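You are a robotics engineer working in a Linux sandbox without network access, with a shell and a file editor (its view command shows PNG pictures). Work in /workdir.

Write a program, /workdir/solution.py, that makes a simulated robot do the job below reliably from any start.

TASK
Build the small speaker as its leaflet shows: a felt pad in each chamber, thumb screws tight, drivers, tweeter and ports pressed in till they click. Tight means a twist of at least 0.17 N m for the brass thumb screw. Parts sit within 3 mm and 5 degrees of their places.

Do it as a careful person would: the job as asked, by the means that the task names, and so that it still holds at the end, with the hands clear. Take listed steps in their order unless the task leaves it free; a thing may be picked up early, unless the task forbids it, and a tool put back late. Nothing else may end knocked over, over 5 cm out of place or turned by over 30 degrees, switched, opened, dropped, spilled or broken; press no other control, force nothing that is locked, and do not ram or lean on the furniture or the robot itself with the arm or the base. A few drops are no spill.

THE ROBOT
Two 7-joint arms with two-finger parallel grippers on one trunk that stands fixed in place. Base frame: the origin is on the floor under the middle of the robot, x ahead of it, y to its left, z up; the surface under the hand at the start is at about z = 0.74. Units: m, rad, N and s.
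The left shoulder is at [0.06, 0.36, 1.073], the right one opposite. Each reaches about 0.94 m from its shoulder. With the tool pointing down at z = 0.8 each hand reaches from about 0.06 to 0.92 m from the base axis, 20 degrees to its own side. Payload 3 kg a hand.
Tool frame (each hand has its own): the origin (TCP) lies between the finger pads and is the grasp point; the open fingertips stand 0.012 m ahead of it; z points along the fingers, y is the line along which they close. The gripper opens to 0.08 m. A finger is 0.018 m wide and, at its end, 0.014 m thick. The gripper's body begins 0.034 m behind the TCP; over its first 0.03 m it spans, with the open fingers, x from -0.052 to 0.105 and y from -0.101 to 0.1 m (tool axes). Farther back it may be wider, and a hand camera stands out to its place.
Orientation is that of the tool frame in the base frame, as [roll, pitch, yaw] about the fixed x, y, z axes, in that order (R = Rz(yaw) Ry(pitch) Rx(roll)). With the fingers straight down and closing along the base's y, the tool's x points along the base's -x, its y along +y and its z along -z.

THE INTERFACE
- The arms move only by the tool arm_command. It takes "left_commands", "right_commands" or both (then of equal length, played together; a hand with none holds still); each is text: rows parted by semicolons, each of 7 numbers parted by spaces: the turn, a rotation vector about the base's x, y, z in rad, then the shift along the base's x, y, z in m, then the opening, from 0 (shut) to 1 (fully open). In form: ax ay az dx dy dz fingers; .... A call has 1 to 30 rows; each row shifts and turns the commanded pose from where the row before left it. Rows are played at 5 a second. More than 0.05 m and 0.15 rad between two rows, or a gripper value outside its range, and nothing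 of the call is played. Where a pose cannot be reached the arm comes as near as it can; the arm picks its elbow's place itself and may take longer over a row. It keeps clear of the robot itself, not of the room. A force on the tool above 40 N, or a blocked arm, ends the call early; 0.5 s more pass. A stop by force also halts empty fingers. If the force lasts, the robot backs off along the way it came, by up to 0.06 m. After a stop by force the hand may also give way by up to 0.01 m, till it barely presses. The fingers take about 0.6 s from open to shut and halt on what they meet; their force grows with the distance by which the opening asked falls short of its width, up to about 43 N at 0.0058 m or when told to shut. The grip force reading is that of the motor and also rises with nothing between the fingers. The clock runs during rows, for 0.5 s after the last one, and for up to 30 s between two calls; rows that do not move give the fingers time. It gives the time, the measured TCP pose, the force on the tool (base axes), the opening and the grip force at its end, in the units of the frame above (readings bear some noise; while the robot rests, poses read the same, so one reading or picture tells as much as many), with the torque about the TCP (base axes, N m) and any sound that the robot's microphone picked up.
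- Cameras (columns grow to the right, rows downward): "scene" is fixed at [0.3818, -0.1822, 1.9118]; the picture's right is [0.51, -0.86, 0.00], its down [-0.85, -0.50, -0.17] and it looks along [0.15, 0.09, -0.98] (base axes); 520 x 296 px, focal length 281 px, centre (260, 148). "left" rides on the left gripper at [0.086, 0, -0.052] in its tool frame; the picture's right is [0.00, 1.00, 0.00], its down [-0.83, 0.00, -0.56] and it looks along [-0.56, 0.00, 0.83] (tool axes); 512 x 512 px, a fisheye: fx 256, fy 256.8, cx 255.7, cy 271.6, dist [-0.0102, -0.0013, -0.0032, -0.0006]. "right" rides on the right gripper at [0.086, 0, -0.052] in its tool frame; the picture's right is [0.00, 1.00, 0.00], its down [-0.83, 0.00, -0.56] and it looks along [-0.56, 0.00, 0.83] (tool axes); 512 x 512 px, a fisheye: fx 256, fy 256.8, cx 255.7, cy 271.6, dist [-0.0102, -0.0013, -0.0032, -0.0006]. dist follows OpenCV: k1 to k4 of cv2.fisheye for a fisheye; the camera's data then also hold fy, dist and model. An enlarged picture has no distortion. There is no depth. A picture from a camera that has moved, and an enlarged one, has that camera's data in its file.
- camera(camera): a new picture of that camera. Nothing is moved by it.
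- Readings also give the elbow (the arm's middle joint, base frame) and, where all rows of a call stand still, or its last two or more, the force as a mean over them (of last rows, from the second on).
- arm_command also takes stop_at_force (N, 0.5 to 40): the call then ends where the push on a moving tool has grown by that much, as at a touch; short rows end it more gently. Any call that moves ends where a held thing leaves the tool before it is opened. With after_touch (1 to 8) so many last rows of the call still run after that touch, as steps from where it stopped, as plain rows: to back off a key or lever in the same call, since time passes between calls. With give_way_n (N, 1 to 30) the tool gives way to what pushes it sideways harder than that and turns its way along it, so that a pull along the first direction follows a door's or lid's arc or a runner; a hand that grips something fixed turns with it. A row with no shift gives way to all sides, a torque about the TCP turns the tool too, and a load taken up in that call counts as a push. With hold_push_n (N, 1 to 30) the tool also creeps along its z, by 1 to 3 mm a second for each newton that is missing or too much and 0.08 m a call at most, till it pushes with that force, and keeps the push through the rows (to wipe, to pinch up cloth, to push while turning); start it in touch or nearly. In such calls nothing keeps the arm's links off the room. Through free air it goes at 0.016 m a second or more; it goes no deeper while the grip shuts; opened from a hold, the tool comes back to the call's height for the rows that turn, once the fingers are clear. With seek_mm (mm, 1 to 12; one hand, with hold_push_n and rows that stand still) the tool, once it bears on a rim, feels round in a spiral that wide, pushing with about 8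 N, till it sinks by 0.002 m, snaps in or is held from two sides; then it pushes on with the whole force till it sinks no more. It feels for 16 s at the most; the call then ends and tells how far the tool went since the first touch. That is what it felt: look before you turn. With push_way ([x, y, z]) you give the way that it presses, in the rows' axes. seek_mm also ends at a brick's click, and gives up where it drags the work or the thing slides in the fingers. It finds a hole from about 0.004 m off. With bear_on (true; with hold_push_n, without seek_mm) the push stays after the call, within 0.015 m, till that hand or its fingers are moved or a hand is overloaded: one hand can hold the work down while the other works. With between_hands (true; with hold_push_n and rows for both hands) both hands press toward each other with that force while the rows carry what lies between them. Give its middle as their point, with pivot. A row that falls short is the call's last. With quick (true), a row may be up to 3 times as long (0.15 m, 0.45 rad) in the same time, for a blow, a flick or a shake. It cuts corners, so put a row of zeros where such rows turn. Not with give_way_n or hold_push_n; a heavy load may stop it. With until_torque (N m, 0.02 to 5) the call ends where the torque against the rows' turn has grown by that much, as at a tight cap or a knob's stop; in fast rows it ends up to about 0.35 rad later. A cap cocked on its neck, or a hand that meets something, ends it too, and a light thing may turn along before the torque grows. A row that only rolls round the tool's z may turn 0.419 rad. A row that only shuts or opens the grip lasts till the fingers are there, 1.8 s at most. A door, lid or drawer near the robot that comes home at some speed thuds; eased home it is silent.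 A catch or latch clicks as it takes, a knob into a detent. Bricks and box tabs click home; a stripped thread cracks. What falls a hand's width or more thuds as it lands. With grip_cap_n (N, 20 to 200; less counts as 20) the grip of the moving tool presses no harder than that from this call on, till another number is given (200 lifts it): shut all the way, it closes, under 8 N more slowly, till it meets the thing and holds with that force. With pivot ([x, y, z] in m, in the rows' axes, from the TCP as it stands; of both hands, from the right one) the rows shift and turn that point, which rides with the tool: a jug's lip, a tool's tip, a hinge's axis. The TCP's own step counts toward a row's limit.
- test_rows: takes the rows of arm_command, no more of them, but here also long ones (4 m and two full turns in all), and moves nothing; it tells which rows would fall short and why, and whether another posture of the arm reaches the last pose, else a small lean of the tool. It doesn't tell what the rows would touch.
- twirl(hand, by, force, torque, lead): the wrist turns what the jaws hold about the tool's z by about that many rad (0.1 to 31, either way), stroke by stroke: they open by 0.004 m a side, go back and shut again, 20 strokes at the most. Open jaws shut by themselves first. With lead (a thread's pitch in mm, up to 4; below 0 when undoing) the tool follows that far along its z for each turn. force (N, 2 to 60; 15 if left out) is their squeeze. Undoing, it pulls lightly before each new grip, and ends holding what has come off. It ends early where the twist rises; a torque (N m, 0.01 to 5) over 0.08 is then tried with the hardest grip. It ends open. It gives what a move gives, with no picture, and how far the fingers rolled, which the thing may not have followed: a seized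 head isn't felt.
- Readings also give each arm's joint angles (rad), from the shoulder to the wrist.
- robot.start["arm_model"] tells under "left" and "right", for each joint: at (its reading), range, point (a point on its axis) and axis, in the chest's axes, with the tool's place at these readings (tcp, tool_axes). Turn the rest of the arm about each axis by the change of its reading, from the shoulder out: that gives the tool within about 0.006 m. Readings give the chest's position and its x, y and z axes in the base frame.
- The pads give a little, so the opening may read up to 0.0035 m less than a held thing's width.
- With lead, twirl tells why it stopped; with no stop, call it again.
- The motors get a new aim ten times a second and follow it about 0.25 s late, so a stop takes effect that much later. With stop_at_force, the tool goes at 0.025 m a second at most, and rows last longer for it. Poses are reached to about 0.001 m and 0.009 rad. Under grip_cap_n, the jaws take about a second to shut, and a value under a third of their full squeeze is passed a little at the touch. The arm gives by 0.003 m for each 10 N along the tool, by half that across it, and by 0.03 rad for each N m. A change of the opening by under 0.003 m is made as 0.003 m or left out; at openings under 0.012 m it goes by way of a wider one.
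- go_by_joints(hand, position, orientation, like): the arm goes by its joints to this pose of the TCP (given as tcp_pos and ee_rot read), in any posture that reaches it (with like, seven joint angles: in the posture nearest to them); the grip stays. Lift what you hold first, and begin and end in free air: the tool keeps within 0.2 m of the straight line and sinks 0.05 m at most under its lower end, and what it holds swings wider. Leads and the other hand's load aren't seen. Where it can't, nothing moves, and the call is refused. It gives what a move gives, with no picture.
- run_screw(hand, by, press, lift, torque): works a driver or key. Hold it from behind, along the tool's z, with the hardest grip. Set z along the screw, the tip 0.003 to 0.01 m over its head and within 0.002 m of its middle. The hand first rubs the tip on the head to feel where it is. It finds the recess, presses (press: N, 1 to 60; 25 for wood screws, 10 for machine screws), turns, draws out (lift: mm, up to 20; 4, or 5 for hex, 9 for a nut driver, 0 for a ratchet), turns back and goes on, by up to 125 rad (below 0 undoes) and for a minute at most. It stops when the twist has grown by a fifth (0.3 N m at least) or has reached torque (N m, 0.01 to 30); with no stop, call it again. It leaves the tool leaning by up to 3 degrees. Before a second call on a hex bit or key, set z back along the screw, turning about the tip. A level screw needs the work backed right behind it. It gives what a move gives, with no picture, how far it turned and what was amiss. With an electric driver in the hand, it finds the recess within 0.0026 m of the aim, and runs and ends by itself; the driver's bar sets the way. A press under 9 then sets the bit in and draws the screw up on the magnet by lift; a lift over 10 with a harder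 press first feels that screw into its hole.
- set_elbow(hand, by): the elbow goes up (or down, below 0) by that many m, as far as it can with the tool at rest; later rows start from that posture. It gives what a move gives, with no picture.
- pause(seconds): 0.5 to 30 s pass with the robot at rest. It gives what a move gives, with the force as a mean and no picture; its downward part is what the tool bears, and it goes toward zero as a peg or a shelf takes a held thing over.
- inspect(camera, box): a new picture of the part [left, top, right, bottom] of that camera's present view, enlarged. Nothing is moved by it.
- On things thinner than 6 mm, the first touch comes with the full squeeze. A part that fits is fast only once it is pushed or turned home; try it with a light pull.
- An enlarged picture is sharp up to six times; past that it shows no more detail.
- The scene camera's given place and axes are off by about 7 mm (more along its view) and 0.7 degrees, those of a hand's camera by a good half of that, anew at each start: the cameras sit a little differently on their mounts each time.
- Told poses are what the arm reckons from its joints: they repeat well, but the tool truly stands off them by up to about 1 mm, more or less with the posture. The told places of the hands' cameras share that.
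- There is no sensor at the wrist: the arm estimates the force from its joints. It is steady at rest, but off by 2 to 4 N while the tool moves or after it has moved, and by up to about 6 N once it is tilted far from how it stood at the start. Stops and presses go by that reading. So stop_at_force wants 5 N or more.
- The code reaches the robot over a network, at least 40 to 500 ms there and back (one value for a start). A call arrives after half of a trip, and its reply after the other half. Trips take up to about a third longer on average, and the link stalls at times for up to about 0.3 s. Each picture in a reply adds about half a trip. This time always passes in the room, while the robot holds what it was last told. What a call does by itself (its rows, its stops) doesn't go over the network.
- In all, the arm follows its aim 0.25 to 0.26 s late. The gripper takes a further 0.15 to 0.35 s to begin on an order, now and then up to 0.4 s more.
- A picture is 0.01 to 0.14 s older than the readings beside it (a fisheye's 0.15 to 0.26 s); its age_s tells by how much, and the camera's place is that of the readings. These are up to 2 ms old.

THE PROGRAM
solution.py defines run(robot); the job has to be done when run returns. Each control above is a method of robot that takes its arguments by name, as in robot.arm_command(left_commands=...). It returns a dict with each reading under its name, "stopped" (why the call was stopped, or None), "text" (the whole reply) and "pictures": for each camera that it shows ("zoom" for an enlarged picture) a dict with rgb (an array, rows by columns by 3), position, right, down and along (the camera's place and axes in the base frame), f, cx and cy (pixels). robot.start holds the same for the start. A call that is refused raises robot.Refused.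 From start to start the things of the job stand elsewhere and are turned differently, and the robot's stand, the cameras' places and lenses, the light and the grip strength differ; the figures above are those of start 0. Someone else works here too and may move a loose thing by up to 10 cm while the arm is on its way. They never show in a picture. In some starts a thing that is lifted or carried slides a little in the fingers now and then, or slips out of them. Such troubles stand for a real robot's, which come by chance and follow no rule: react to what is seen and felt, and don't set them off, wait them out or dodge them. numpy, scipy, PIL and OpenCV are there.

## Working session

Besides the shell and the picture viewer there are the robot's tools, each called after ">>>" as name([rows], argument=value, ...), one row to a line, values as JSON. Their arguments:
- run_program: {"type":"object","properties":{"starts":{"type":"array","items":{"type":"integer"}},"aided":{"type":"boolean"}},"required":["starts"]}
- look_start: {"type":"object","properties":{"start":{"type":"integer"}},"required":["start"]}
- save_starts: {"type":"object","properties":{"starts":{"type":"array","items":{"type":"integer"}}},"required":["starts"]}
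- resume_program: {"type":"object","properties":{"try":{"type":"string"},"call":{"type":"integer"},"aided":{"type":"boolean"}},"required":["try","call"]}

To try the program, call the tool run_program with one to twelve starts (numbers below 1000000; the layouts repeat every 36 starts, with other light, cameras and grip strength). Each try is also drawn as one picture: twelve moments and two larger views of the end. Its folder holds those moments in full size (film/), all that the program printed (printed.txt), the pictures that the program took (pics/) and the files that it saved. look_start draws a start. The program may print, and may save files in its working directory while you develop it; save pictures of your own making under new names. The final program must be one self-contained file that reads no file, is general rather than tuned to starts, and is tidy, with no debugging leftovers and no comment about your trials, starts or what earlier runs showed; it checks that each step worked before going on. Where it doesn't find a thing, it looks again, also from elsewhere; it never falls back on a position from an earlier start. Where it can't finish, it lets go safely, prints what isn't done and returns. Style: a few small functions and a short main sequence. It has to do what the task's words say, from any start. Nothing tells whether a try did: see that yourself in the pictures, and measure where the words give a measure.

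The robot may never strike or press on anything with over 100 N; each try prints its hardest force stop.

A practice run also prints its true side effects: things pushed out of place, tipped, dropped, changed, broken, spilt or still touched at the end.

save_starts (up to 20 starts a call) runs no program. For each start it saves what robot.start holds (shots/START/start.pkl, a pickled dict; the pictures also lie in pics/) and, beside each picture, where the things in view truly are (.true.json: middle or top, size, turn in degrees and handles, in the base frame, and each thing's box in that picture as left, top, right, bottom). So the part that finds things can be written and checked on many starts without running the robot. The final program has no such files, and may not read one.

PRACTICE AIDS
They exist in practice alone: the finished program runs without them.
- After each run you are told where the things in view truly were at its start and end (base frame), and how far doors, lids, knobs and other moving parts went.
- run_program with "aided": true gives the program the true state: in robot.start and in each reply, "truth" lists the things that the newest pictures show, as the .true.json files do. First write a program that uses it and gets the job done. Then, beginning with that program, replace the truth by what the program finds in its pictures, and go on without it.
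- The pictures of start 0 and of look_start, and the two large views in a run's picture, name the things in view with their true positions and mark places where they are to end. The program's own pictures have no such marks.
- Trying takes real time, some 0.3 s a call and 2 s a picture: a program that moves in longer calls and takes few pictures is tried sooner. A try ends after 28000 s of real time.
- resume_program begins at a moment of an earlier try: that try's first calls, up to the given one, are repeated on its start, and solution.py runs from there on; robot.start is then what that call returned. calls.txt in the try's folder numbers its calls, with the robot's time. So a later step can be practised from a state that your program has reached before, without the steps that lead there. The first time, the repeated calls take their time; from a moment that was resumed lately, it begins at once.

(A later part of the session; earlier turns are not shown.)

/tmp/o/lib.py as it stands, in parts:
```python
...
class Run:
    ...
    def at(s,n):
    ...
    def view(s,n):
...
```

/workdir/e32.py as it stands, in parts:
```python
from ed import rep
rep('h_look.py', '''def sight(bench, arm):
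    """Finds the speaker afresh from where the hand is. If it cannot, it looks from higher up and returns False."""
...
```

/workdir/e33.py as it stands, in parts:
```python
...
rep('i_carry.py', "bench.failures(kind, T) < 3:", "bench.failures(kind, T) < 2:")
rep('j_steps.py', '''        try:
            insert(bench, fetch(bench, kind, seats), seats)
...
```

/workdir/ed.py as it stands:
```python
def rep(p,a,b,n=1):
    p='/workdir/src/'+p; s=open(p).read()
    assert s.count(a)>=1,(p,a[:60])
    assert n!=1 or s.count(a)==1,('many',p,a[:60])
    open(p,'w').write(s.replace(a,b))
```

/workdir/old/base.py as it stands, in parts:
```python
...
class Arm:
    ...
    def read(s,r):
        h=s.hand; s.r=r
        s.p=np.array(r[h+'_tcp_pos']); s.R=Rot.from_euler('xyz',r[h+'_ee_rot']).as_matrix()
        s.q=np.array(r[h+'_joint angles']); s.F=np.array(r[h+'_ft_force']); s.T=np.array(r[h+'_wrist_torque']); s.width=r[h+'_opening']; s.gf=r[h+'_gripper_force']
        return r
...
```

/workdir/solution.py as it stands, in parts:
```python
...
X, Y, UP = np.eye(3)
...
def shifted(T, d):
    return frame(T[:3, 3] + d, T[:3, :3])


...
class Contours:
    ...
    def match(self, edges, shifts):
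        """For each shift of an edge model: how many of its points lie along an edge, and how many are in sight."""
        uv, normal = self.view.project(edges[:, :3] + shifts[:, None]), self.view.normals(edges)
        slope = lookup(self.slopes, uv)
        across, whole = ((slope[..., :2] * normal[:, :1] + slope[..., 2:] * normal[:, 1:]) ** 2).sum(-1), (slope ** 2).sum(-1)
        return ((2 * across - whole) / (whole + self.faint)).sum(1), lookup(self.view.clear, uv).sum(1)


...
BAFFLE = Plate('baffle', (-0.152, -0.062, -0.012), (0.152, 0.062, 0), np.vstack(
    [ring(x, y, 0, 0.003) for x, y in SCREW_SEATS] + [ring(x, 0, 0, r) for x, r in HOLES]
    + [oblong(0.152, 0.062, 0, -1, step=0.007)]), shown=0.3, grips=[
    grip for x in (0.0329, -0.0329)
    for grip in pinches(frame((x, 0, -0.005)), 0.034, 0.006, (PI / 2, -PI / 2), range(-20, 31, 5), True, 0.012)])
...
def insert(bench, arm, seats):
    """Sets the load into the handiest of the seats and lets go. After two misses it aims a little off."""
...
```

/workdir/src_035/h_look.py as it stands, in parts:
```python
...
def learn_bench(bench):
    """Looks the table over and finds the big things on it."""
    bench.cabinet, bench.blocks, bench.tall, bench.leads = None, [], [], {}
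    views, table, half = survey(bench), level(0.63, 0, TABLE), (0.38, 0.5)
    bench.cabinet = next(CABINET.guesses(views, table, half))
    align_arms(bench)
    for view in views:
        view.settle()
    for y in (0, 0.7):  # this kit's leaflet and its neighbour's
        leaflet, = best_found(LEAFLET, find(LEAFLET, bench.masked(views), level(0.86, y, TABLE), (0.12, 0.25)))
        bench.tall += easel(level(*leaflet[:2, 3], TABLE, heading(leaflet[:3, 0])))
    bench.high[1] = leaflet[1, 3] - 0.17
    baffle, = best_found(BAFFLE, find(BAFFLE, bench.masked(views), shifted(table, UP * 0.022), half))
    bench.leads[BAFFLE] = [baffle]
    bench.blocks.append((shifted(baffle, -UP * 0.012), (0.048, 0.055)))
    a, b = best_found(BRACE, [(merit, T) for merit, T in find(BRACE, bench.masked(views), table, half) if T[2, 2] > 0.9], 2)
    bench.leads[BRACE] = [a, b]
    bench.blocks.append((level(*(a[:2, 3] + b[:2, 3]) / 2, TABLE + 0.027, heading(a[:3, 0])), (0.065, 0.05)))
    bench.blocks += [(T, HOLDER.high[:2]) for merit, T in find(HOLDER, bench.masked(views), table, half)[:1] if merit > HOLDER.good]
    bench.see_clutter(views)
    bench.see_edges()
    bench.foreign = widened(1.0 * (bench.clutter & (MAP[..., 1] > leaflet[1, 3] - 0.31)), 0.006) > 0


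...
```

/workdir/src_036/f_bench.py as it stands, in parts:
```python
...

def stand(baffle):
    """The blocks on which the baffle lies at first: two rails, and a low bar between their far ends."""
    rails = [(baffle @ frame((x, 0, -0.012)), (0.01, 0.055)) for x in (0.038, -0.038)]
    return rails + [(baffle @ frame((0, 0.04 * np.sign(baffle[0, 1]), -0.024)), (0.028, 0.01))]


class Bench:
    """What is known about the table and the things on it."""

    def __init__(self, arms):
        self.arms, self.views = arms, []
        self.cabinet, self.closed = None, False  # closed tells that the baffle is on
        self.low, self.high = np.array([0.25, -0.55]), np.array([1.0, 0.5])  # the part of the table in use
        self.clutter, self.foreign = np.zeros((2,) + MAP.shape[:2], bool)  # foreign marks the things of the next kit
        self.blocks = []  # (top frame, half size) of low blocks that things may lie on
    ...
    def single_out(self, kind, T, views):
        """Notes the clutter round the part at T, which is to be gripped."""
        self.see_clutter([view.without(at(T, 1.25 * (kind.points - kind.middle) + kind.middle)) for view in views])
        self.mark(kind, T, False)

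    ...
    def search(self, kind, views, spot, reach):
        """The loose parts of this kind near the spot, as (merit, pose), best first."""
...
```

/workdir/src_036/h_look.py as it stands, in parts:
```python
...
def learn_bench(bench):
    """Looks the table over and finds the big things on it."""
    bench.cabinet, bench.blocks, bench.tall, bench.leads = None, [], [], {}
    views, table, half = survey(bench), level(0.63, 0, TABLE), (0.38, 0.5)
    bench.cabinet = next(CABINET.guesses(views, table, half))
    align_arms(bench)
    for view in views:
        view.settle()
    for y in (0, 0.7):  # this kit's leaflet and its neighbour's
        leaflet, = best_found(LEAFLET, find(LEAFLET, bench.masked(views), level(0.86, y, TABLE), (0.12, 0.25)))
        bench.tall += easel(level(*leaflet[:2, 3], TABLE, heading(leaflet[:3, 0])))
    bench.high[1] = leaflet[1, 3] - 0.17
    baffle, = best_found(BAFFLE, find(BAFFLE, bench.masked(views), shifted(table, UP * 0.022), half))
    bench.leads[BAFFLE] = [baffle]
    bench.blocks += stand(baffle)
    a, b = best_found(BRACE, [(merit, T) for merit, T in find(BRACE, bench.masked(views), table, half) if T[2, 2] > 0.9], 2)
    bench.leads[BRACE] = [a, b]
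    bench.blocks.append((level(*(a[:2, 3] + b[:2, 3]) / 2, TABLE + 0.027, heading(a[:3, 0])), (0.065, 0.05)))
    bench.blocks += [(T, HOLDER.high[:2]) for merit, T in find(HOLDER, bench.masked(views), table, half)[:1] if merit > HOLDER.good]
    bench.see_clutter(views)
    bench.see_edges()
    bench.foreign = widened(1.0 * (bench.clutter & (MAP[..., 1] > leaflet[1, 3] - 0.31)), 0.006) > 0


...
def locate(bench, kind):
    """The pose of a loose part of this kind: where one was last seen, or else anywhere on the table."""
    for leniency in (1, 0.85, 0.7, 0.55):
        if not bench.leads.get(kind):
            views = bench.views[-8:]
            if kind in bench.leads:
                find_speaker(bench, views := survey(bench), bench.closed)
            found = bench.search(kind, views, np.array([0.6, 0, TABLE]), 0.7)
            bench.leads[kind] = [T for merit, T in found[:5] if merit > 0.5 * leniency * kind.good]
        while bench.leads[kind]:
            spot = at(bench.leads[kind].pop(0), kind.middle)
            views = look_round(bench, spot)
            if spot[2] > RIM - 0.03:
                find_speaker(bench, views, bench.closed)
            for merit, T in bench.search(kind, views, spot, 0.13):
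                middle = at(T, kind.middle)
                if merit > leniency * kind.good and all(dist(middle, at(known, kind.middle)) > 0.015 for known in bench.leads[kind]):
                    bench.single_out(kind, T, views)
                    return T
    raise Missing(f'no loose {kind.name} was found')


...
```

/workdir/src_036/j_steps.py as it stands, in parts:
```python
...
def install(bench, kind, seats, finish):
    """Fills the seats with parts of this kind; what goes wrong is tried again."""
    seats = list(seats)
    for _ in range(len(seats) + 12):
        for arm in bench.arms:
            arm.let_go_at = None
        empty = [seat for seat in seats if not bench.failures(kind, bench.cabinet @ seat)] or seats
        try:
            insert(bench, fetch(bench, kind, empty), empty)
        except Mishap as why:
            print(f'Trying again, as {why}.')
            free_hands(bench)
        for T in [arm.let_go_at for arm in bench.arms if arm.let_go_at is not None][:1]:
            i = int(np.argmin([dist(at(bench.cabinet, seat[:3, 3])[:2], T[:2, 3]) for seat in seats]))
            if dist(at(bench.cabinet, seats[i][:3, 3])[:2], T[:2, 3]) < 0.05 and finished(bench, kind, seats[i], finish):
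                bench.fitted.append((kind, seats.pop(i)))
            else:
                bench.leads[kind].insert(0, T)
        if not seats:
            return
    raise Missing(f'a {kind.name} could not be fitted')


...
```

>>> run_program(starts=[110,113,119,121,124,126,129,132,135,139])

```text
start 110: the program ran to its end; ended at 2140 s after 625 calls; force stops 0; side effects: none; picture: runs/036_start110/film.png
truly, at the start (base frame, m): small speaker cabinet middle [0.439, 0.057, 0.79], turned 161.0 degrees; window brace middle [0.511, 0.323, 0.787], turned -80.0 degrees; window brace middle [0.563, 0.332, 0.787], turned -80.0 degrees; felt pad middle [0.655, 0.337, 0.75], turned -59.0 degrees; felt pad middle [0.748, 0.347, 0.75], turned -146.0 degrees; felt pad middle [0.767, 0.251, 0.75], turned -90.0 degrees; small baffle middle [0.705, 0.047, 0.768], turned -85.0 degrees; brass thumb screw middle [0.54, -0.135, 0.751], turned 96.0 degrees; brass thumb screw middle [0.543, -0.303, 0.751], turned -6.0 degrees; brass thumb screw middle [0.732, -0.402, 0.751], turned 70.0 degrees; brass thumb screw middle [0.601, -0.402, 0.751], turned 133.0 degrees; cone driver middle [0.416, -0.174, 0.762], turned -165.0 degrees; cone driver middle [0.45, -0.326, 0.762], turned -110.0 degrees; dome tweeter middle [0.608, -0.253, 0.753], turned 39.0 degrees; port tube middle [0.831, -0.243, 0.755], turned 4.0 degrees; port tube middle [0.506, -0.248, 0.755], turned -167.0 degrees
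truly, at the end (base frame, m): small speaker cabinet middle [0.438, 0.057, 0.79], turned 161.0 degrees; window brace middle [0.475, 0.045, 0.787], turned -109.0 degrees; window brace middle [0.402, 0.07, 0.787], turned -109.0 degrees; felt pad middle [0.52, 0.028, 0.759], turned -52.0 degrees; felt pad middle [0.358, 0.084, 0.759], turned 39.0 degrees; felt pad middle [0.439, 0.056, 0.759], turned -58.0 degrees; small baffle middle [0.705, 0.047, 0.768], turned -85.0 degrees; brass thumb screw middle [0.54, -0.135, 0.751], turned 96.0 degrees; brass thumb screw middle [0.543, -0.303, 0.751], turned -6.0 degrees; brass thumb screw middle [0.601, -0.402, 0.751], turned 133.0 degrees; cone driver middle [0.416, -0.174, 0.762], turned -165.0 degrees; cone driver middle [0.45, -0.326, 0.762], turned -110.0 degrees; dome tweeter middle [0.608, -0.253, 0.753], turned 39.0 degrees; port tube middle [0.831, -0.243, 0.755], turned 4.0 degrees; port tube middle [0.506, -0.248, 0.755], turned -167.0 degrees
Trying again, as the felt pad is no longer there.
Trying again, as the baffle is no longer there.
Trying again, as the baffle is no longer there.
Trying again, as the baffle is no longer there.
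Not finished, as no loose baffle was found. Still to fit: 1 x baffle, 4 x thumb screw, 2 x driver, 1 x tweeter, 2 x port.

start 113: the program ran to its end; ended at 4360 s after 1250 calls; force stops 0; side effects: none; picture: runs/036_start113/film.png
truly, at the start (base frame, m): small speaker cabinet middle [0.429, 0.011, 0.79], turned 4.0 degrees; window brace middle [0.577, 0.366, 0.787], turned -96.0 degrees; window brace middle [0.629, 0.36, 0.787], turned -96.0 degrees; felt pad middle [0.812, 0.397, 0.75], turned 178.0 degrees; felt pad middle [0.49, 0.171, 0.75], turned -88.0 degrees; felt pad middle [0.756, 0.29, 0.75], turned 147.0 degrees; small baffle middle [0.728, 0.076, 0.768], turned -84.0 degrees; brass thumb screw middle [0.843, -0.222, 0.751], turned 18.0 degrees; brass thumb screw middle [0.385, -0.373, 0.751], turned 111.0 degrees; brass thumb screw middle [0.645, -0.333, 0.751], turned -83.0 degrees; brass thumb screw middle [0.79, -0.138, 0.751], turned -63.0 degrees; cone driver middle [0.486, -0.253, 0.762], turned 140.0 degrees; cone driver middle [0.614, -0.141, 0.762], turned 74.0 degrees; dome tweeter middle [0.564, -0.435, 0.753], turned -87.0 degrees; port tube middle [0.743, -0.437, 0.755], turned -76.0 degrees; port tube middle [0.712, -0.139, 0.755], turned -16.0 degrees
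truly, at the end (base frame, m): small speaker cabinet middle [0.427, 0.011, 0.79], turned 4.0 degrees; window brace middle [0.465, 0.013, 0.787], turned 94.0 degrees; window brace middle [0.39, 0.008, 0.787], turned 94.0 degrees; felt pad middle [0.346, 0.007, 0.759], turned 25.0 degrees; felt pad middle [0.514, 0.015, 0.759], turned 11.0 degrees; felt pad middle [0.428, 0.014, 0.759], turned 148.0 degrees; small baffle middle [0.427, 0.011, 0.834], turned -176.0 degrees; brass thumb screw middle [0.561, -0.022, 0.839], turned 116.0 degrees; brass thumb screw middle [0.294, 0.043, 0.839], turned -86.0 degrees; brass thumb screw middle [0.556, 0.06, 0.839], turned 131.0 degrees; brass thumb screw middle [0.79, -0.138, 0.751], turned -63.0 degrees; cone driver middle [0.486, -0.253, 0.762], turned 140.0 degrees; cone driver middle [0.614, -0.141, 0.762], turned 74.0 degrees; dome tweeter middle [0.564, -0.435, 0.753], turned -87.0 degrees; port tube middle [0.743, -0.437, 0.755], turned -76.0 degrees; port tube middle [0.711, -0.141, 0.755], turned -63.0 degrees
Trying again, as the thumb screw is no longer there.
Trying again, as the thumb screw is no longer there.
Trying again, as the grip on the thumb screw failed.
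Trying again, as the thumb screw is no longer there.
Trying again, as no room can be made for the hand.
Trying again, as no room can be made for the hand.
Trying again, as the thumb screw is no longer there.
Trying again, as the thumb screw is no longer there.
Trying again, as the thumb screw is no longer there.
Trying again, as the thumb screw is no longer there.
Trying again, as the thumb screw is no longer there.
Trying again, as the thumb screw is no longer there.
Trying again, as the thumb screw is no longer there.
Not finished, as a thumb screw could not be fitted. Still to fit: 1 x thumb screw, 2 x driver, 1 x tweeter, 2 x port.

start 119: the program ran to its end; ended at 2601 s after 897 calls; force stops 0; side effects: none; picture: runs/036_start119/film.png
truly, at the start (base frame, m): small speaker cabinet middle [0.442, 0.048, 0.79], turned -179.0 degrees; window brace middle [0.436, 0.237, 0.787], turned -120.0 degrees; window brace middle [0.481, 0.211, 0.787], turned -120.0 degrees; felt pad middle [0.729, 0.288, 0.75], turned -96.0 degrees; felt pad middle [0.632, 0.415, 0.75], turned -153.0 degrees; felt pad middle [0.748, 0.417, 0.75], turned -164.0 degrees; small baffle middle [0.73, 0.041, 0.768], turned -78.0 degrees; brass thumb screw middle [0.583, -0.264, 0.751], turned -55.0 degrees; brass thumb screw middle [0.712, -0.446, 0.751], turned 171.0 degrees; brass thumb screw middle [0.387, -0.195, 0.751], turned 28.0 degrees; brass thumb screw middle [0.522, -0.233, 0.751], turned -90.0 degrees; cone driver middle [0.578, -0.157, 0.762], turned -100.0 degrees; cone driver middle [0.44, -0.363, 0.762], turned 94.0 degrees; dome tweeter middle [0.592, -0.438, 0.753], turned -121.0 degrees; port tube middle [0.825, -0.34, 0.755], turned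 -47.0 degrees; port tube middle [0.917, -0.223, 0.755], turned 6.0 degrees
truly, at the end (base frame, m): small speaker cabinet middle [0.441, 0.048, 0.79], turned -179.0 degrees; window brace middle [0.48, 0.05, 0.787], turned 91.0 degrees; window brace middle [0.403, 0.049, 0.787], turned 91.0 degrees; felt pad middle [0.526, 0.049, 0.759], turned -53.0 degrees; felt pad middle [0.441, 0.047, 0.759], turned -162.0 degrees; felt pad middle [0.355, 0.046, 0.759], turned -34.0 degrees; small baffle middle [0.626, 0.238, 0.76], turned 180.0 degrees; brass thumb screw middle [0.583, -0.264, 0.751], turned -55.0 degrees; brass thumb screw middle [0.712, -0.446, 0.751], turned 171.0 degrees; brass thumb screw middle [0.387, -0.195, 0.751], turned 28.0 degrees; brass thumb screw middle [0.522, -0.233, 0.751], turned -90.0 degrees; cone driver middle [0.578, -0.157, 0.762], turned -100.0 degrees; cone driver middle [0.44, -0.363, 0.762], turned 94.0 degrees; dome tweeter middle [0.592, -0.438, 0.753], turned -121.0 degrees; port tube middle [0.825, -0.34, 0.755], turned -47.0 degrees; port tube middle [0.917, -0.223, 0.755], turned 6.0 degrees
Trying again, as no good grip on the baffle was found.
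Trying again, as no good grip on the baffle was found.
Trying again, as no good grip on the baffle was found.
Trying again, as the baffle is no longer there.
Trying again, as no good grip on the baffle was found.
Trying again, as the baffle slipped out.
Trying again, as the baffle slipped out.
Trying again, as the baffle slipped out.
Trying again, as the baffle slipped out.
Trying again, as no good grip on the baffle was found.
Trying again, as no good grip on the baffle was found.
Trying again, as no good grip on the baffle was found.
Trying again, as no good grip on the baffle was found.
Not finished, as a baffle could not be fitted. Still to fit: 1 x baffle, 4 x thumb screw, 2 x driver, 1 x tweeter, 2 x port.

start 121: the program ran to its end; ended at 3154 s after 1077 calls; force stops 0; side effects: none; picture: runs/036_start121/film.png
truly, at the start (base frame, m): small speaker cabinet middle [0.58, -0.01, 0.79], turned -90.0 degrees; window brace middle [0.508, 0.286, 0.787], turned -96.0 degrees; window brace middle [0.56, 0.281, 0.787], turned -96.0 degrees; felt pad middle [0.849, 0.358, 0.75], turned -121.0 degrees; felt pad middle [0.426, 0.085, 0.75], turned 115.0 degrees; felt pad middle [0.742, 0.213, 0.75], turned 101.0 degrees; small baffle middle [0.754, -0.01, 0.768], turned -91.0 degrees; brass thumb screw middle [0.684, -0.461, 0.751], turned 29.0 degrees; brass thumb screw middle [0.637, -0.23, 0.751], turned 48.0 degrees; brass thumb screw middle [0.846, -0.396, 0.751], turned -5.0 degrees; brass thumb screw middle [0.374, -0.053, 0.751], turned 107.0 degrees; cone driver middle [0.554, -0.31, 0.762], turned -70.0 degrees; cone driver middle [0.395, -0.283, 0.762], turned 40.0 degrees; dome tweeter middle [0.444, -0.394, 0.753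], turned 9.0 degrees; port tube middle [0.86, -0.273, 0.755], turned 38.0 degrees; port tube middle [0.759, -0.204, 0.755], turned 155.0 degrees
truly, at the end (base frame, m): small speaker cabinet middle [0.58, -0.01, 0.79], turned -90.0 degrees; window brace middle [0.581, -0.049, 0.787], turned 180.0 degrees; window brace middle [0.581, 0.028, 0.787], turned -180.0 degrees; felt pad middle [0.579, -0.011, 0.759], turned -117.0 degrees; felt pad middle [0.58, -0.093, 0.759], turned 51.0 degrees; felt pad middle [0.579, 0.074, 0.759], turned 130.0 degrees; small baffle middle [0.624, 0.281, 0.765], turned 0.0 degrees; brass thumb screw middle [0.684, -0.461, 0.751], turned 29.0 degrees; brass thumb screw middle [0.637, -0.23, 0.751], turned 48.0 degrees; brass thumb screw middle [0.374, -0.053, 0.751], turned 107.0 degrees; cone driver middle [0.554, -0.31, 0.762], turned -70.0 degrees; cone driver middle [0.395, -0.283, 0.762], turned 40.0 degrees; dome tweeter middle [0.444, -0.394, 0.753], turned 9.0 degrees; port tube middle [0.86, -0.273, 0.755], turned 38.0 degrees; port tube middle [0.758, -0.206, 0.755], turned -157.0 degrees
Trying again, as no room can be made for the hand.
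Trying again, as the baffle is no longer there.
Trying again, as no good grip on the baffle was found.
Trying again, as no good grip on the baffle was found.
Trying again, as no good grip on the baffle was found.
Trying again, as no good grip on the baffle was found.
Trying again, as no good grip on the baffle was found.
Trying again, as no good grip on the baffle was found.
Trying again, as no good grip on the baffle was found.
Trying again, as no good grip on the baffle was found.
Trying again, as no good grip on the baffle was found.
Trying again, as no good grip on the baffle was found.
Trying again, as no good grip on the baffle was found.
Not finished, as a baffle could not be fitted. Still to fit: 1 x baffle, 4 x thumb screw, 2 x driver, 1 x tweeter, 2 x port.

start 124: the program ran to its end; ended at 6133 s after 1736 calls; force stops 2, the hardest at 40 N; side effects: none; picture: runs/036_start124/film.png
truly, at the start (base frame, m): small speaker cabinet middle [0.594, 0.014, 0.79], turned -93.0 degrees; window brace middle [0.557, 0.308, 0.787], turned -84.0 degrees; window brace middle [0.609, 0.313, 0.787], turned -84.0 degrees; felt pad middle [0.694, 0.329, 0.75], turned -79.0 degrees; felt pad middle [0.35, 0.228, 0.75], turned 96.0 degrees; felt pad middle [0.815, 0.315, 0.75], turned -35.0 degrees; small baffle middle [0.755, -0.002, 0.768], turned -89.0 degrees; brass thumb screw middle [0.792, -0.388, 0.751], turned -86.0 degrees; brass thumb screw middle [0.329, -0.176, 0.751], turned -129.0 degrees; brass thumb screw middle [0.463, -0.354, 0.751], turned 134.0 degrees; brass thumb screw middle [0.578, -0.405, 0.751], turned -127.0 degrees; cone driver middle [0.547, -0.268, 0.762], turned -14.0 degrees; cone driver middle [0.395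, -0.406, 0.762], turned -2.0 degrees; dome tweeter middle [0.442, 0.031, 0.753], turned 158.0 degrees; port tube middle [0.678, -0.464, 0.755], turned -155.0 degrees; port tube middle [0.446, -0.049, 0.755], turned 103.0 degrees
truly, at the end (base frame, m): small speaker cabinet middle [0.587, 0.013, 0.79], turned -92.0 degrees; small baffle middle [0.588, 0.013, 0.834], turned 88.0 degrees; brass thumb screw middle [0.543, -0.117, 0.839], turned -173.0 degrees; brass thumb screw middle [0.625, -0.119, 0.839], turned 46.0 degrees; brass thumb screw middle [0.55, 0.145, 0.839], turned 159.0 degrees; brass thumb screw middle [0.632, 0.143, 0.839], turned 153.0 degrees; cone driver middle [0.586, -0.061, 0.827], turned -77.0 degrees; cone driver middle [0.59, 0.087, 0.827], turned 72.0 degrees; dome tweeter middle [0.588, 0.013, 0.836], turned 127.0 degrees; port tube middle [0.585, -0.114, 0.824], turned 1.0 degrees; port tube middle [0.591, 0.14, 0.824], turned 27.0 degrees
Trying again, as the hand met something on its way to the baffle.
Trying again, as the baffle is no longer there.
Trying again, as no room can be made for the hand.
Trying again, as no room can be made for the hand.
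Trying again, as no room can be made for the hand.
Trying again, as no room can be made for the hand.
Trying again, as no room can be made for the hand.
Trying again, as no room can be made for the hand.
Trying again, as no room can be made for the hand.
Trying again, as no room can be made for the hand.
Trying again, as no room can be made for the hand.
Trying again, as no room can be made for the hand.
Trying again, as the thumb screw is no longer there.
Trying again, as the thumb screw is no longer there.
Trying again, as the thumb screw is no longer there.
Trying again, as the thumb screw is no longer there.
Trying again, as the thumb screw is no longer there.
Trying again, as the hand met something on its way to the thumb screw.
Trying again, as the thumb screw is no longer there.
Trying again, as the thumb screw is no longer there.
Trying again, as the thumb screw slipped out.
The speaker is built.

start 126: the program ran to its end; ended at 2872 s after 1013 calls; force stops 0; side effects: none; picture: runs/036_start126/film.png
truly, at the start (base frame, m): small speaker cabinet middle [0.454, -0.033, 0.79], turned 17.0 degrees; window brace middle [0.411, 0.213, 0.787], turned -93.0 degrees; window brace middle [0.463, 0.21, 0.787], turned -93.0 degrees; felt pad middle [0.795, 0.39, 0.75], turned 66.0 degrees; felt pad middle [0.72, 0.29, 0.75], turned -129.0 degrees; felt pad middle [0.852, 0.303, 0.75], turned 170.0 degrees; small baffle middle [0.722, 0.011, 0.768], turned -97.0 degrees; brass thumb screw middle [0.717, -0.184, 0.751], turned 168.0 degrees; brass thumb screw middle [0.504, -0.313, 0.751], turned 54.0 degrees; brass thumb screw middle [0.815, -0.265, 0.751], turned 127.0 degrees; brass thumb screw middle [0.795, -0.422, 0.751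], turned 101.0 degrees; cone driver middle [0.556, -0.217, 0.762], turned -27.0 degrees; cone driver middle [0.647, -0.448, 0.762], turned 96.0 degrees; dome tweeter middle [0.466, -0.214, 0.753], turned 118.0 degrees; port tube middle [0.575, -0.346, 0.755], turned -78.0 degrees; port tube middle [0.383, -0.329, 0.755], turned 23.0 degrees
truly, at the end (base frame, m): small speaker cabinet middle [0.454, -0.033, 0.79], turned 17.0 degrees; window brace middle [0.417, -0.044, 0.787], turned -73.0 degrees; window brace middle [0.49, -0.021, 0.787], turned -73.0 degrees; felt pad middle [0.537, -0.008, 0.759], turned 50.0 degrees; felt pad middle [0.454, -0.033, 0.759], turned -178.0 degrees; felt pad middle [0.366, -0.061, 0.759], turned 74.0 degrees; small baffle middle [0.564, 0.298, 0.761], turned 179.0 degrees; brass thumb screw middle [0.717, -0.184, 0.751], turned 168.0 degrees; brass thumb screw middle [0.504, -0.313, 0.751], turned 54.0 degrees; brass thumb screw middle [0.815, -0.265, 0.751], turned 127.0 degrees; brass thumb screw middle [0.795, -0.422, 0.751], turned 101.0 degrees; cone driver middle [0.556, -0.217, 0.762], turned -27.0 degrees; cone driver middle [0.647, -0.448, 0.762], turned 96.0 degrees; dome tweeter middle [0.466, -0.214, 0.753], turned 118.0 degrees; port tube middle [0.575, -0.346, 0.755], turned -78.0 degrees; port tube middle [0.383, -0.329, 0.755], turned 23.0 degrees
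Trying again, as no good grip on the baffle was found.
Trying again, as the baffle is no longer there.
Trying again, as no good grip on the baffle was found.
Trying again, as no good grip on the baffle was found.
Trying again, as no good grip on the baffle was found.
Trying again, as no good grip on the baffle was found.
Trying again, as no good grip on the baffle was found.
Trying again, as no good grip on the baffle was found.
Trying again, as no good grip on the baffle was found.
Trying again, as no good grip on the baffle was found.
Trying again, as the baffle slipped out.
Trying again, as the baffle slipped out.
Trying again, as no good grip on the baffle was found.
Not finished, as a baffle could not be fitted. Still to fit: 1 x baffle, 4 x thumb screw, 2 x driver, 1 x tweeter, 2 x port.

start 129: the program ran to its end; ended at 3264 s after 1147 calls; force stops 0; side effects: none; picture: runs/036_start129/film.png
truly, at the start (base frame, m): small speaker cabinet middle [0.521, 0.021, 0.79], turned -5.0 degrees; window brace middle [0.601, 0.194, 0.787], turned -89.0 degrees; window brace middle [0.653, 0.195, 0.787], turned -89.0 degrees; felt pad middle [0.577, 0.317, 0.75], turned 128.0 degrees; felt pad middle [0.715, 0.342, 0.75], turned -157.0 degrees; felt pad middle [0.842, 0.271, 0.75], turned -149.0 degrees; small baffle middle [0.8, -0.01, 0.768], turned -90.0 degrees; brass thumb screw middle [0.503, -0.394, 0.751], turned 176.0 degrees; brass thumb screw middle [0.559, -0.235, 0.751], turned 164.0 degrees; brass thumb screw middle [0.506, -0.115, 0.751], turned -112.0 degrees; brass thumb screw middle [0.849, -0.27, 0.751], turned 118.0 degrees; cone driver middle [0.652, -0.13, 0.762], turned -154.0 degrees; cone driver middle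 [0.422, -0.173, 0.762], turned -145.0 degrees; dome tweeter middle [0.7, -0.439, 0.753], turned -96.0 degrees; port tube middle [0.875, -0.371, 0.755], turned 174.0 degrees; port tube middle [0.681, -0.213, 0.755], turned 8.0 degrees
truly, at the end (base frame, m): small speaker cabinet middle [0.518, 0.022, 0.79], turned -6.0 degrees; window brace middle [0.557, 0.018, 0.787], turned -96.0 degrees; window brace middle [0.48, 0.027, 0.787], turned -96.0 degrees; felt pad middle [0.603, 0.013, 0.759], turned 102.0 degrees; felt pad middle [0.519, 0.023, 0.759], turned 155.0 degrees; felt pad middle [0.435, 0.03, 0.759], turned 81.0 degrees; small baffle middle [0.462, 0.315, 0.746], turned 90.0 degrees; brass thumb screw middle [0.503, -0.394, 0.751], turned 176.0 degrees; brass thumb screw middle [0.559, -0.235, 0.751], turned 164.0 degrees; brass thumb screw middle [0.506, -0.115, 0.751], turned -112.0 degrees; cone driver middle [0.652, -0.13, 0.762], turned -154.0 degrees; cone driver middle [0.422, -0.173, 0.762], turned -145.0 degrees; dome tweeter middle [0.7, -0.439, 0.753], turned -96.0 degrees; port tube middle [0.875, -0.371, 0.755], turned 174.0 degrees; port tube middle [0.681, -0.213, 0.755], turned 8.0 degrees
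Trying again, as no good grip on the baffle was found.
Trying again, as no good grip on the baffle was found.
Trying again, as no good grip on the baffle was found.
Trying again, as no good grip on the baffle was found.
Trying again, as no good grip on the baffle was found.
Trying again, as no good grip on the baffle was found.
Trying again, as no good grip on the baffle was found.
Trying again, as no good grip on the baffle was found.
Trying again, as no good grip on the baffle was found.
Trying again, as no good grip on the baffle was found.
Trying again, as no good grip on the baffle was found.
Trying again, as no good grip on the baffle was found.
Trying again, as no good grip on the baffle was found.
Not finished, as a baffle could not be fitted. Still to fit: 1 x baffle, 4 x thumb screw, 2 x driver, 1 x tweeter, 2 x port.

start 132: the program ran to its end; ended at 2689 s after 561 calls; force stops 0; side effects: none; picture: runs/036_start132/film.png
truly, at the start (base frame, m): small speaker cabinet middle [0.595, 0.01, 0.79], turned 91.0 degrees; window brace middle [0.569, 0.317, 0.787], turned -94.0 degrees; window brace middle [0.621, 0.313, 0.787], turned -94.0 degrees; felt pad middle [0.353, 0.052, 0.75], turned 122.0 degrees; felt pad middle [0.715, 0.273, 0.75], turned 179.0 degrees; felt pad middle [0.874, 0.266, 0.75], turned 135.0 degrees; small baffle middle [0.749, 0.004, 0.768], turned -92.0 degrees; brass thumb screw middle [0.465, -0.254, 0.751], turned 55.0 degrees; brass thumb screw middle [0.727, -0.218, 0.76], turned 35.0 degrees; brass thumb screw middle [0.43, -0.054, 0.751], turned -120.0 degrees; brass thumb screw middle [0.605, -0.353, 0.751], turned 1.0 degrees; cone driver middle [0.615, -0.434, 0.762], turned 172.0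 degrees; cone driver middle [0.431, -0.333, 0.762], turned -87.0 degrees; dome tweeter middle [0.784, -0.443, 0.753], turned -16.0 degrees; port tube middle [0.821, -0.362, 0.755], turned 86.0 degrees; port tube middle [0.586, -0.241, 0.755], turned -1.0 degrees
truly, at the end (base frame, m): small speaker cabinet middle [0.589, 0.006, 0.79], turned 90.0 degrees; window brace middle [0.589, 0.045, 0.787], turned -180.0 degrees; window brace middle [0.591, -0.032, 0.787], turned 180.0 degrees; felt pad middle [0.59, 0.091, 0.759], turned 147.0 degrees; felt pad middle [0.592, 0.006, 0.759], turned 171.0 degrees; felt pad middle [0.59, -0.079, 0.759], turned 141.0 degrees; small baffle middle [0.59, 0.006, 0.834], turned 90.0 degrees; brass thumb screw middle [0.548, -0.125, 0.839], turned 56.0 degrees; brass thumb screw middle [0.744, -0.183, 0.759], turned 35.0 degrees; brass thumb screw middle [0.63, 0.137, 0.839], turned 177.0 degrees; brass thumb screw middle [0.63, -0.125, 0.839], turned 38.0 degrees; cone driver middle [0.615, -0.434, 0.762], turned 172.0 degrees; cone driver middle [0.431, -0.333, 0.762], turned -87.0 degrees; dome tweeter middle [0.784, -0.443, 0.753], turned -16.0 degrees; port tube middle [0.821, -0.362, 0.755], turned 86.0 degrees; port tube middle [0.586, -0.241, 0.755], turned -1.0 degrees
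Trying again, as no room can be made for the hand.
Trying again, as no room can be made for the hand.
Trying again, as no room can be made for the hand.
Trying again, as no room can be made for the hand.
Trying again, as no room can be made for the hand.
Trying again, as no room can be made for the hand.
Trying again, as no room can be made for the hand.
Trying again, as no room can be made for the hand.
Trying again, as no room can be made for the hand.
Trying again, as no room can be made for the hand.
Trying again, as no room can be made for the hand.
Trying again, as no room can be made for the hand.
Trying again, as no room can be made for the hand.
Not finished, as a thumb screw could not be fitted. Still to fit: 1 x thumb screw, 2 x driver, 1 x tweeter, 2 x port.

start 135: the program ran to its end; ended at 3425 s after 915 calls; force stops 0; side effects: none; picture: runs/036_start135/film.png
truly, at the start (base frame, m): small speaker cabinet middle [0.456, -0.02, 0.79], turned 163.0 degrees; window brace middle [0.539, 0.265, 0.787], turned -90.0 degrees; window brace middle [0.591, 0.265, 0.787], turned -90.0 degrees; felt pad middle [0.708, 0.313, 0.75], turned 69.0 degrees; felt pad middle [0.823, 0.299, 0.75], turned 2.0 degrees; felt pad middle [0.387, 0.186, 0.75], turned -71.0 degrees; small baffle middle [0.727, 0.041, 0.768], turned -89.0 degrees; brass thumb screw middle [0.757, -0.186, 0.751], turned 46.0 degrees; brass thumb screw middle [0.508, -0.2, 0.751], turned 62.0 degrees; brass thumb screw middle [0.817, -0.285, 0.751], turned -112.0 degrees; brass thumb screw middle [0.639, -0.319, 0.751], turned 10.0 degrees; cone driver middle [0.517, -0.356, 0.762], turned -16.0 degrees; cone driver middle [0.709, -0.477, 0.762], turned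 59.0 degrees; dome tweeter middle [0.59, -0.265, 0.753], turned -93.0 degrees; port tube middle [0.623, -0.186, 0.755], turned -106.0 degrees; port tube middle [0.386, -0.384, 0.755], turned -180.0 degrees
truly, at the end (base frame, m): small speaker cabinet middle [0.45, -0.026, 0.79], turned 165.0 degrees; small baffle middle [0.45, -0.026, 0.834], turned 165.0 degrees; brass thumb screw middle [0.334, 0.048, 0.839], turned -101.0 degrees; brass thumb screw middle [0.565, -0.1, 0.839], turned 90.0 degrees; brass thumb screw middle [0.587, -0.02, 0.839], turned 108.0 degrees; brass thumb screw middle [0.312, -0.031, 0.839], turned -59.0 degrees; cone driver middle [0.521, -0.046, 0.827], turned -32.0 degrees; cone driver middle [0.378, -0.007, 0.827], turned -122.0 degrees; dome tweeter middle [0.45, -0.026, 0.836], turned -94.0 degrees; port tube middle [0.572, -0.06, 0.824], turned -1.0 degrees; port tube middle [0.327, 0.007, 0.824], turned -166.0 degrees
Trying again, as the baffle does not go into its seat.
Trying again, as the port is no longer there.
Trying again, as the port is no longer there.
Trying again, as no hand gets to the port.
The speaker is built.

start 139: the program ran to its end; ended at 3834 s after 1230 calls; force stops 0; side effects: none; picture: runs/036_start139/film.png
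truly, at the start (base frame, m): small speaker cabinet middle [0.55, -0.001, 0.79], turned -76.0 degrees; window brace middle [0.536, 0.292, 0.787], turned -102.0 degrees; window brace middle [0.587, 0.282, 0.787], turned -102.0 degrees; felt pad middle [0.917, 0.316, 0.75], turned 0.0 degrees; felt pad middle [0.811, 0.387, 0.75], turned -1.0 degrees; felt pad middle [0.731, 0.289, 0.75], turned 139.0 degrees; small baffle middle [0.778, -0.003, 0.768], turned -95.0 degrees; brass thumb screw middle [0.374, -0.218, 0.751], turned -158.0 degrees; brass thumb screw middle [0.688, -0.195, 0.751], turned 66.0 degrees; brass thumb screw middle [0.5, -0.262, 0.751], turned -24.0 degrees; brass thumb screw middle [0.669, -0.398, 0.751], turned 165.0 degrees; cone driver middle [0.607, -0.253, 0.762], turned 2.0 degrees; cone driver middle [0.588, -0.386, 0.762], turned 95.0 degrees; dome tweeter middle [0.497, -0.401, 0.753], turned 22.0 degrees; port tube middle [0.835, -0.257, 0.755], turned -23.0 degrees; port tube middle [0.906, -0.35, 0.755], turned 13.0 degrees
truly, at the end (base frame, m): small speaker cabinet middle [0.55, -0.001, 0.79], turned -76.0 degrees; window brace middle [0.558, -0.038, 0.787], turned -166.0 degrees; window brace middle [0.542, 0.037, 0.787], turned -166.0 degrees; felt pad middle [0.57, -0.084, 0.759], turned 67.0 degrees; felt pad middle [0.528, 0.082, 0.759], turned 50.0 degrees; felt pad middle [0.55, 0.0, 0.759], turned 133.0 degrees; small baffle middle [0.42, 0.351, 0.746], turned 90.0 degrees; brass thumb screw middle [0.374, -0.218, 0.751], turned -158.0 degrees; brass thumb screw middle [0.688, -0.195, 0.751], turned 66.0 degrees; brass thumb screw middle [0.5, -0.262, 0.751], turned -24.0 degrees; brass thumb screw middle [0.669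, -0.398, 0.751], turned 165.0 degrees; cone driver middle [0.607, -0.253, 0.762], turned 2.0 degrees; cone driver middle [0.588, -0.386, 0.762], turned 95.0 degrees; dome tweeter middle [0.497, -0.401, 0.753], turned 22.0 degrees; port tube middle [0.835, -0.257, 0.755], turned -23.0 degrees; port tube middle [0.906, -0.35, 0.755], turned 13.0 degrees
Trying again, as no hand gets to a free place.
Trying again, as the baffle is no longer there.
Trying again, as the baffle is no longer there.
Trying again, as the baffle is no longer there.
Trying again, as no good grip on the baffle was found.
Trying again, as no good grip on the baffle was found.
Trying again, as no good grip on the baffle was found.
Trying again, as no good grip on the baffle was found.
Trying again, as no good grip on the baffle was found.
Trying again, as no good grip on the baffle was found.
Trying again, as no good grip on the baffle was found.
Trying again, as no good grip on the baffle was found.
Trying again, as no good grip on the baffle was found.
Not finished, as a baffle could not be fitted. Still to fit: 1 x baffle, 4 x thumb screw, 2 x driver, 1 x tweeter, 2 x port.
```

```bash
cd /workdir; for d in runs/035_start*; do echo "$(basename $d) $(stat -c %y $d/state_[0-9]*.pkl | sort | head -1 | cut -c12-19) $(stat -c %y $d/log.txt | cut -c12-19) $(stat -c %y $d/film.png | cut -c12-19) first-pic $(stat -c %y $d/pics/* | sort | head -1 | cut -c12-19)"; done
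cat > t120.py <<'E'
from lib import *
R=Run(35,45); L=R.log; i=[k for k,l in enumerate(L) if l.startswith('> fetch ===== baffle')][0]; n0=int(L[i].split()[-1])
ns=[int(m[1]) for l in L[i:] if (m:=re.match(r'  #(\d+) camera',l))][:3]
for new in (0,1):
    b=R.at(n0); T=b.leads[BAFFLE].pop(0)
    if new: b.blocks=stand(T)+b.blocks[1:]
    print(new,[(float(round(m,2)),T[:3,3].round(3).tolist()) for m,T in b.search(BAFFLE,[R.view(n) for n in ns],at(T,BAFFLE.middle),0.13)[:3]],flush=True)
E
timeout 60 python t120.py
python - <<'E'
from ed import rep
rep('h_look.py',"""    bench.blocks += stand(baffle)
""","""    bench.blocks.append((shifted(baffle, -UP * 0.012), (0.048, 0.055)))
""")
s=open('src/f_bench.py').read(); a=s.index('def stand(baffle)'); b=s.index('class Bench:'); open('src/f_bench.py','w').write(s[:a]+s[b:])
rep('h_look.py',"""                    bench.single_out(kind, T, views)
                    return T
""","""                    if kind is BAFFLE:  # there is only one, and false leads would count as obstacles
                        bench.leads[kind].clear()
                    bench.single_out(kind, T, views)
                    return T
""")
rep('j_steps.py',"""        if not seats:
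            return
""","""        if not seats:
            bench.leads[kind].clear()
            return
""")
E
./build.sh; diff -r src_035 src | grep -v '^Only'; python -c "import solution; print(len(open('solution.py').readlines()))"
```

```text
035_start45 14:37:44 15:27:20 00:00:00 first-pic 00:00:00
035_start50 14:38:14 15:34:17 00:00:00 first-pic 00:00:00
035_start66 14:37:20 15:27:03 00:00:00 first-pic 00:00:00
035_start69 14:38:27 15:34:05 00:00:00 first-pic 00:00:00
035_start70 14:37:40 15:35:04 00:00:00 first-pic 00:00:00
035_start72 14:38:34 15:22:40 00:00:00 first-pic 00:00:00
035_start73 14:38:40 15:32:21 00:00:00 first-pic 00:00:00
035_start74 14:38:40 16:03:18 00:00:00 first-pic 00:00:00
035_start77 14:37:21 15:38:13 00:00:00 first-pic 00:00:00
035_start79 14:38:27 15:20:14 00:00:00 first-pic 00:00:00
035_start82 14:38:37 15:23:50 00:00:00 first-pic 00:00:00
035_start84 14:38:24 15:29:10 00:00:00 first-pic 00:00:00
0 [(1.06, [0.802, 0.068, 0.774]), (0.21, [0.801, -0.014, 0.752]), (0.14, [0.739, 0.16, 0.752])]
1 [(0.28, [0.8, 0.028, 0.774]), (0.26, [0.857, 0.091, 0.774]), (0.22, [0.746, 0.096, 0.774])]
1797 solution.py
diff -r src_035/f_bench.py src/f_bench.py
138c138
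<         found, handicap = [], lambda T: 0.15 * self.failures(kind, T)
---
>         found, handicap = [], lambda T: 0.15 * self.failures(kind, T) + self.outside(at(T, kind.middle))
152a153,156
>     def outside(self, point):
>         """Whether the point lies off the table or among the things of the next kit."""
>         return (point[:2] < self.low + 0.008).any() or (point[:2] > self.high).any() or under(self.foreign, point)
> 
157d160
<         outside = (point[:2] < self.low + 0.008).any() or (point[:2] > self.high).any() or under(self.foreign, point)
160c163
<         return on_top - 0.06 * (dist(point, expected) < 0.012) + 30 * sunk + outside + buried
---
>         return on_top - 0.06 * (dist(point, expected) < 0.012) + 30 * sunk + self.outside(point) + buried
diff -r src_035/h_look.py src/h_look.py
126a127,128
>                     if kind is BAFFLE:  # there is only one, and false leads would count as obstacles
>                         bench.leads[kind].clear()
diff -r src_035/i_carry.py src/i_carry.py
220a221
>     middle = at(T, kind.middle)
222c223,224
<         if T[2, 3] > RIM - 0.03:
---
>         if (np.abs(at(inv(bench.cabinet), middle)[:2]) < CABINET.high[:2]).all():  # a drag would take the speaker along
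>             bench.in_vain.append((kind.name, middle))
227c229
<         make_room(bench, at(T, kind.middle))
---
>         make_room(bench, middle)
diff -r src_035/j_steps.py src/j_steps.py
152a153
>             bench.leads[kind].clear()
1797
```

```bash
cd /workdir && cp -r src src_037; for r in $(ls runs | cut -c1-3 | sort -u); do n=$(ls -d runs/${r}_* | wc -l); d=$(ls -d runs/${r}_* | head -1); [ -f $d/log.txt ] || continue; a=$(stat -c %Y $d/state_*.pkl 2>/dev/null | sort | head -1); [ -z "$a" ] && continue; b=$(stat -c %Y $d/log.txt); c=$(grep -cE '^  #' $d/log.txt); [ $c -gt 150 ] && echo "$r starts=$n calls=$c minutes=$(( (b-a)/60 )) per600=$(( (b-a)*10/c ))"; done
```

```text
015 starts=3 calls=289 minutes=13 per600=27
017 starts=4 calls=506 minutes=41 per600=48
019 starts=4 calls=208 minutes=9 per600=27
020 starts=4 calls=358 minutes=20 per600=33
021 starts=8 calls=316 minutes=16 per600=31
022 starts=12 calls=707 minutes=76 per600=65
024 starts=12 calls=636 minutes=47 per600=44
025 starts=12 calls=593 minutes=44 per600=45
029 starts=12 calls=579 minutes=48 per600=49
032 starts=12 calls=651 minutes=51 per600=47
034 starts=1 calls=463 minutes=-3 per600=-4
035 starts=12 calls=630 minutes=49 per600=47
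```

```bash
cd /workdir && cp solution.py final_solution.py && cat >> solution.py <<'E'


import os
class Cut(Exception): pass
def real_now():
    open('clock.txt', 'w').write('x'); return os.path.getmtime('clock.txt')
class Guard:
    def __init__(s, r): s._r, s.start, s.Refused, s.n = r, r.start, r.Refused, 0; s.t0 = real_now()
    def __getattr__(s, name):
        s.n += 1
        if s.n > 760 or real_now() - s.t0 > 39 * 60: raise Cut()
        return getattr(s._r, name)
whole_run = run
def run(robot):
    try: whole_run(Guard(robot))
    except Cut: print('Cut off by the test time limit.')
E
cd /tmp && python - <<'E'
import sys; sys.path.insert(0,'/workdir'); import solution
class R: start={}; Refused=Exception; pause=lambda s:1
print(solution.Guard(R()).pause())
E
```

```text
1
```

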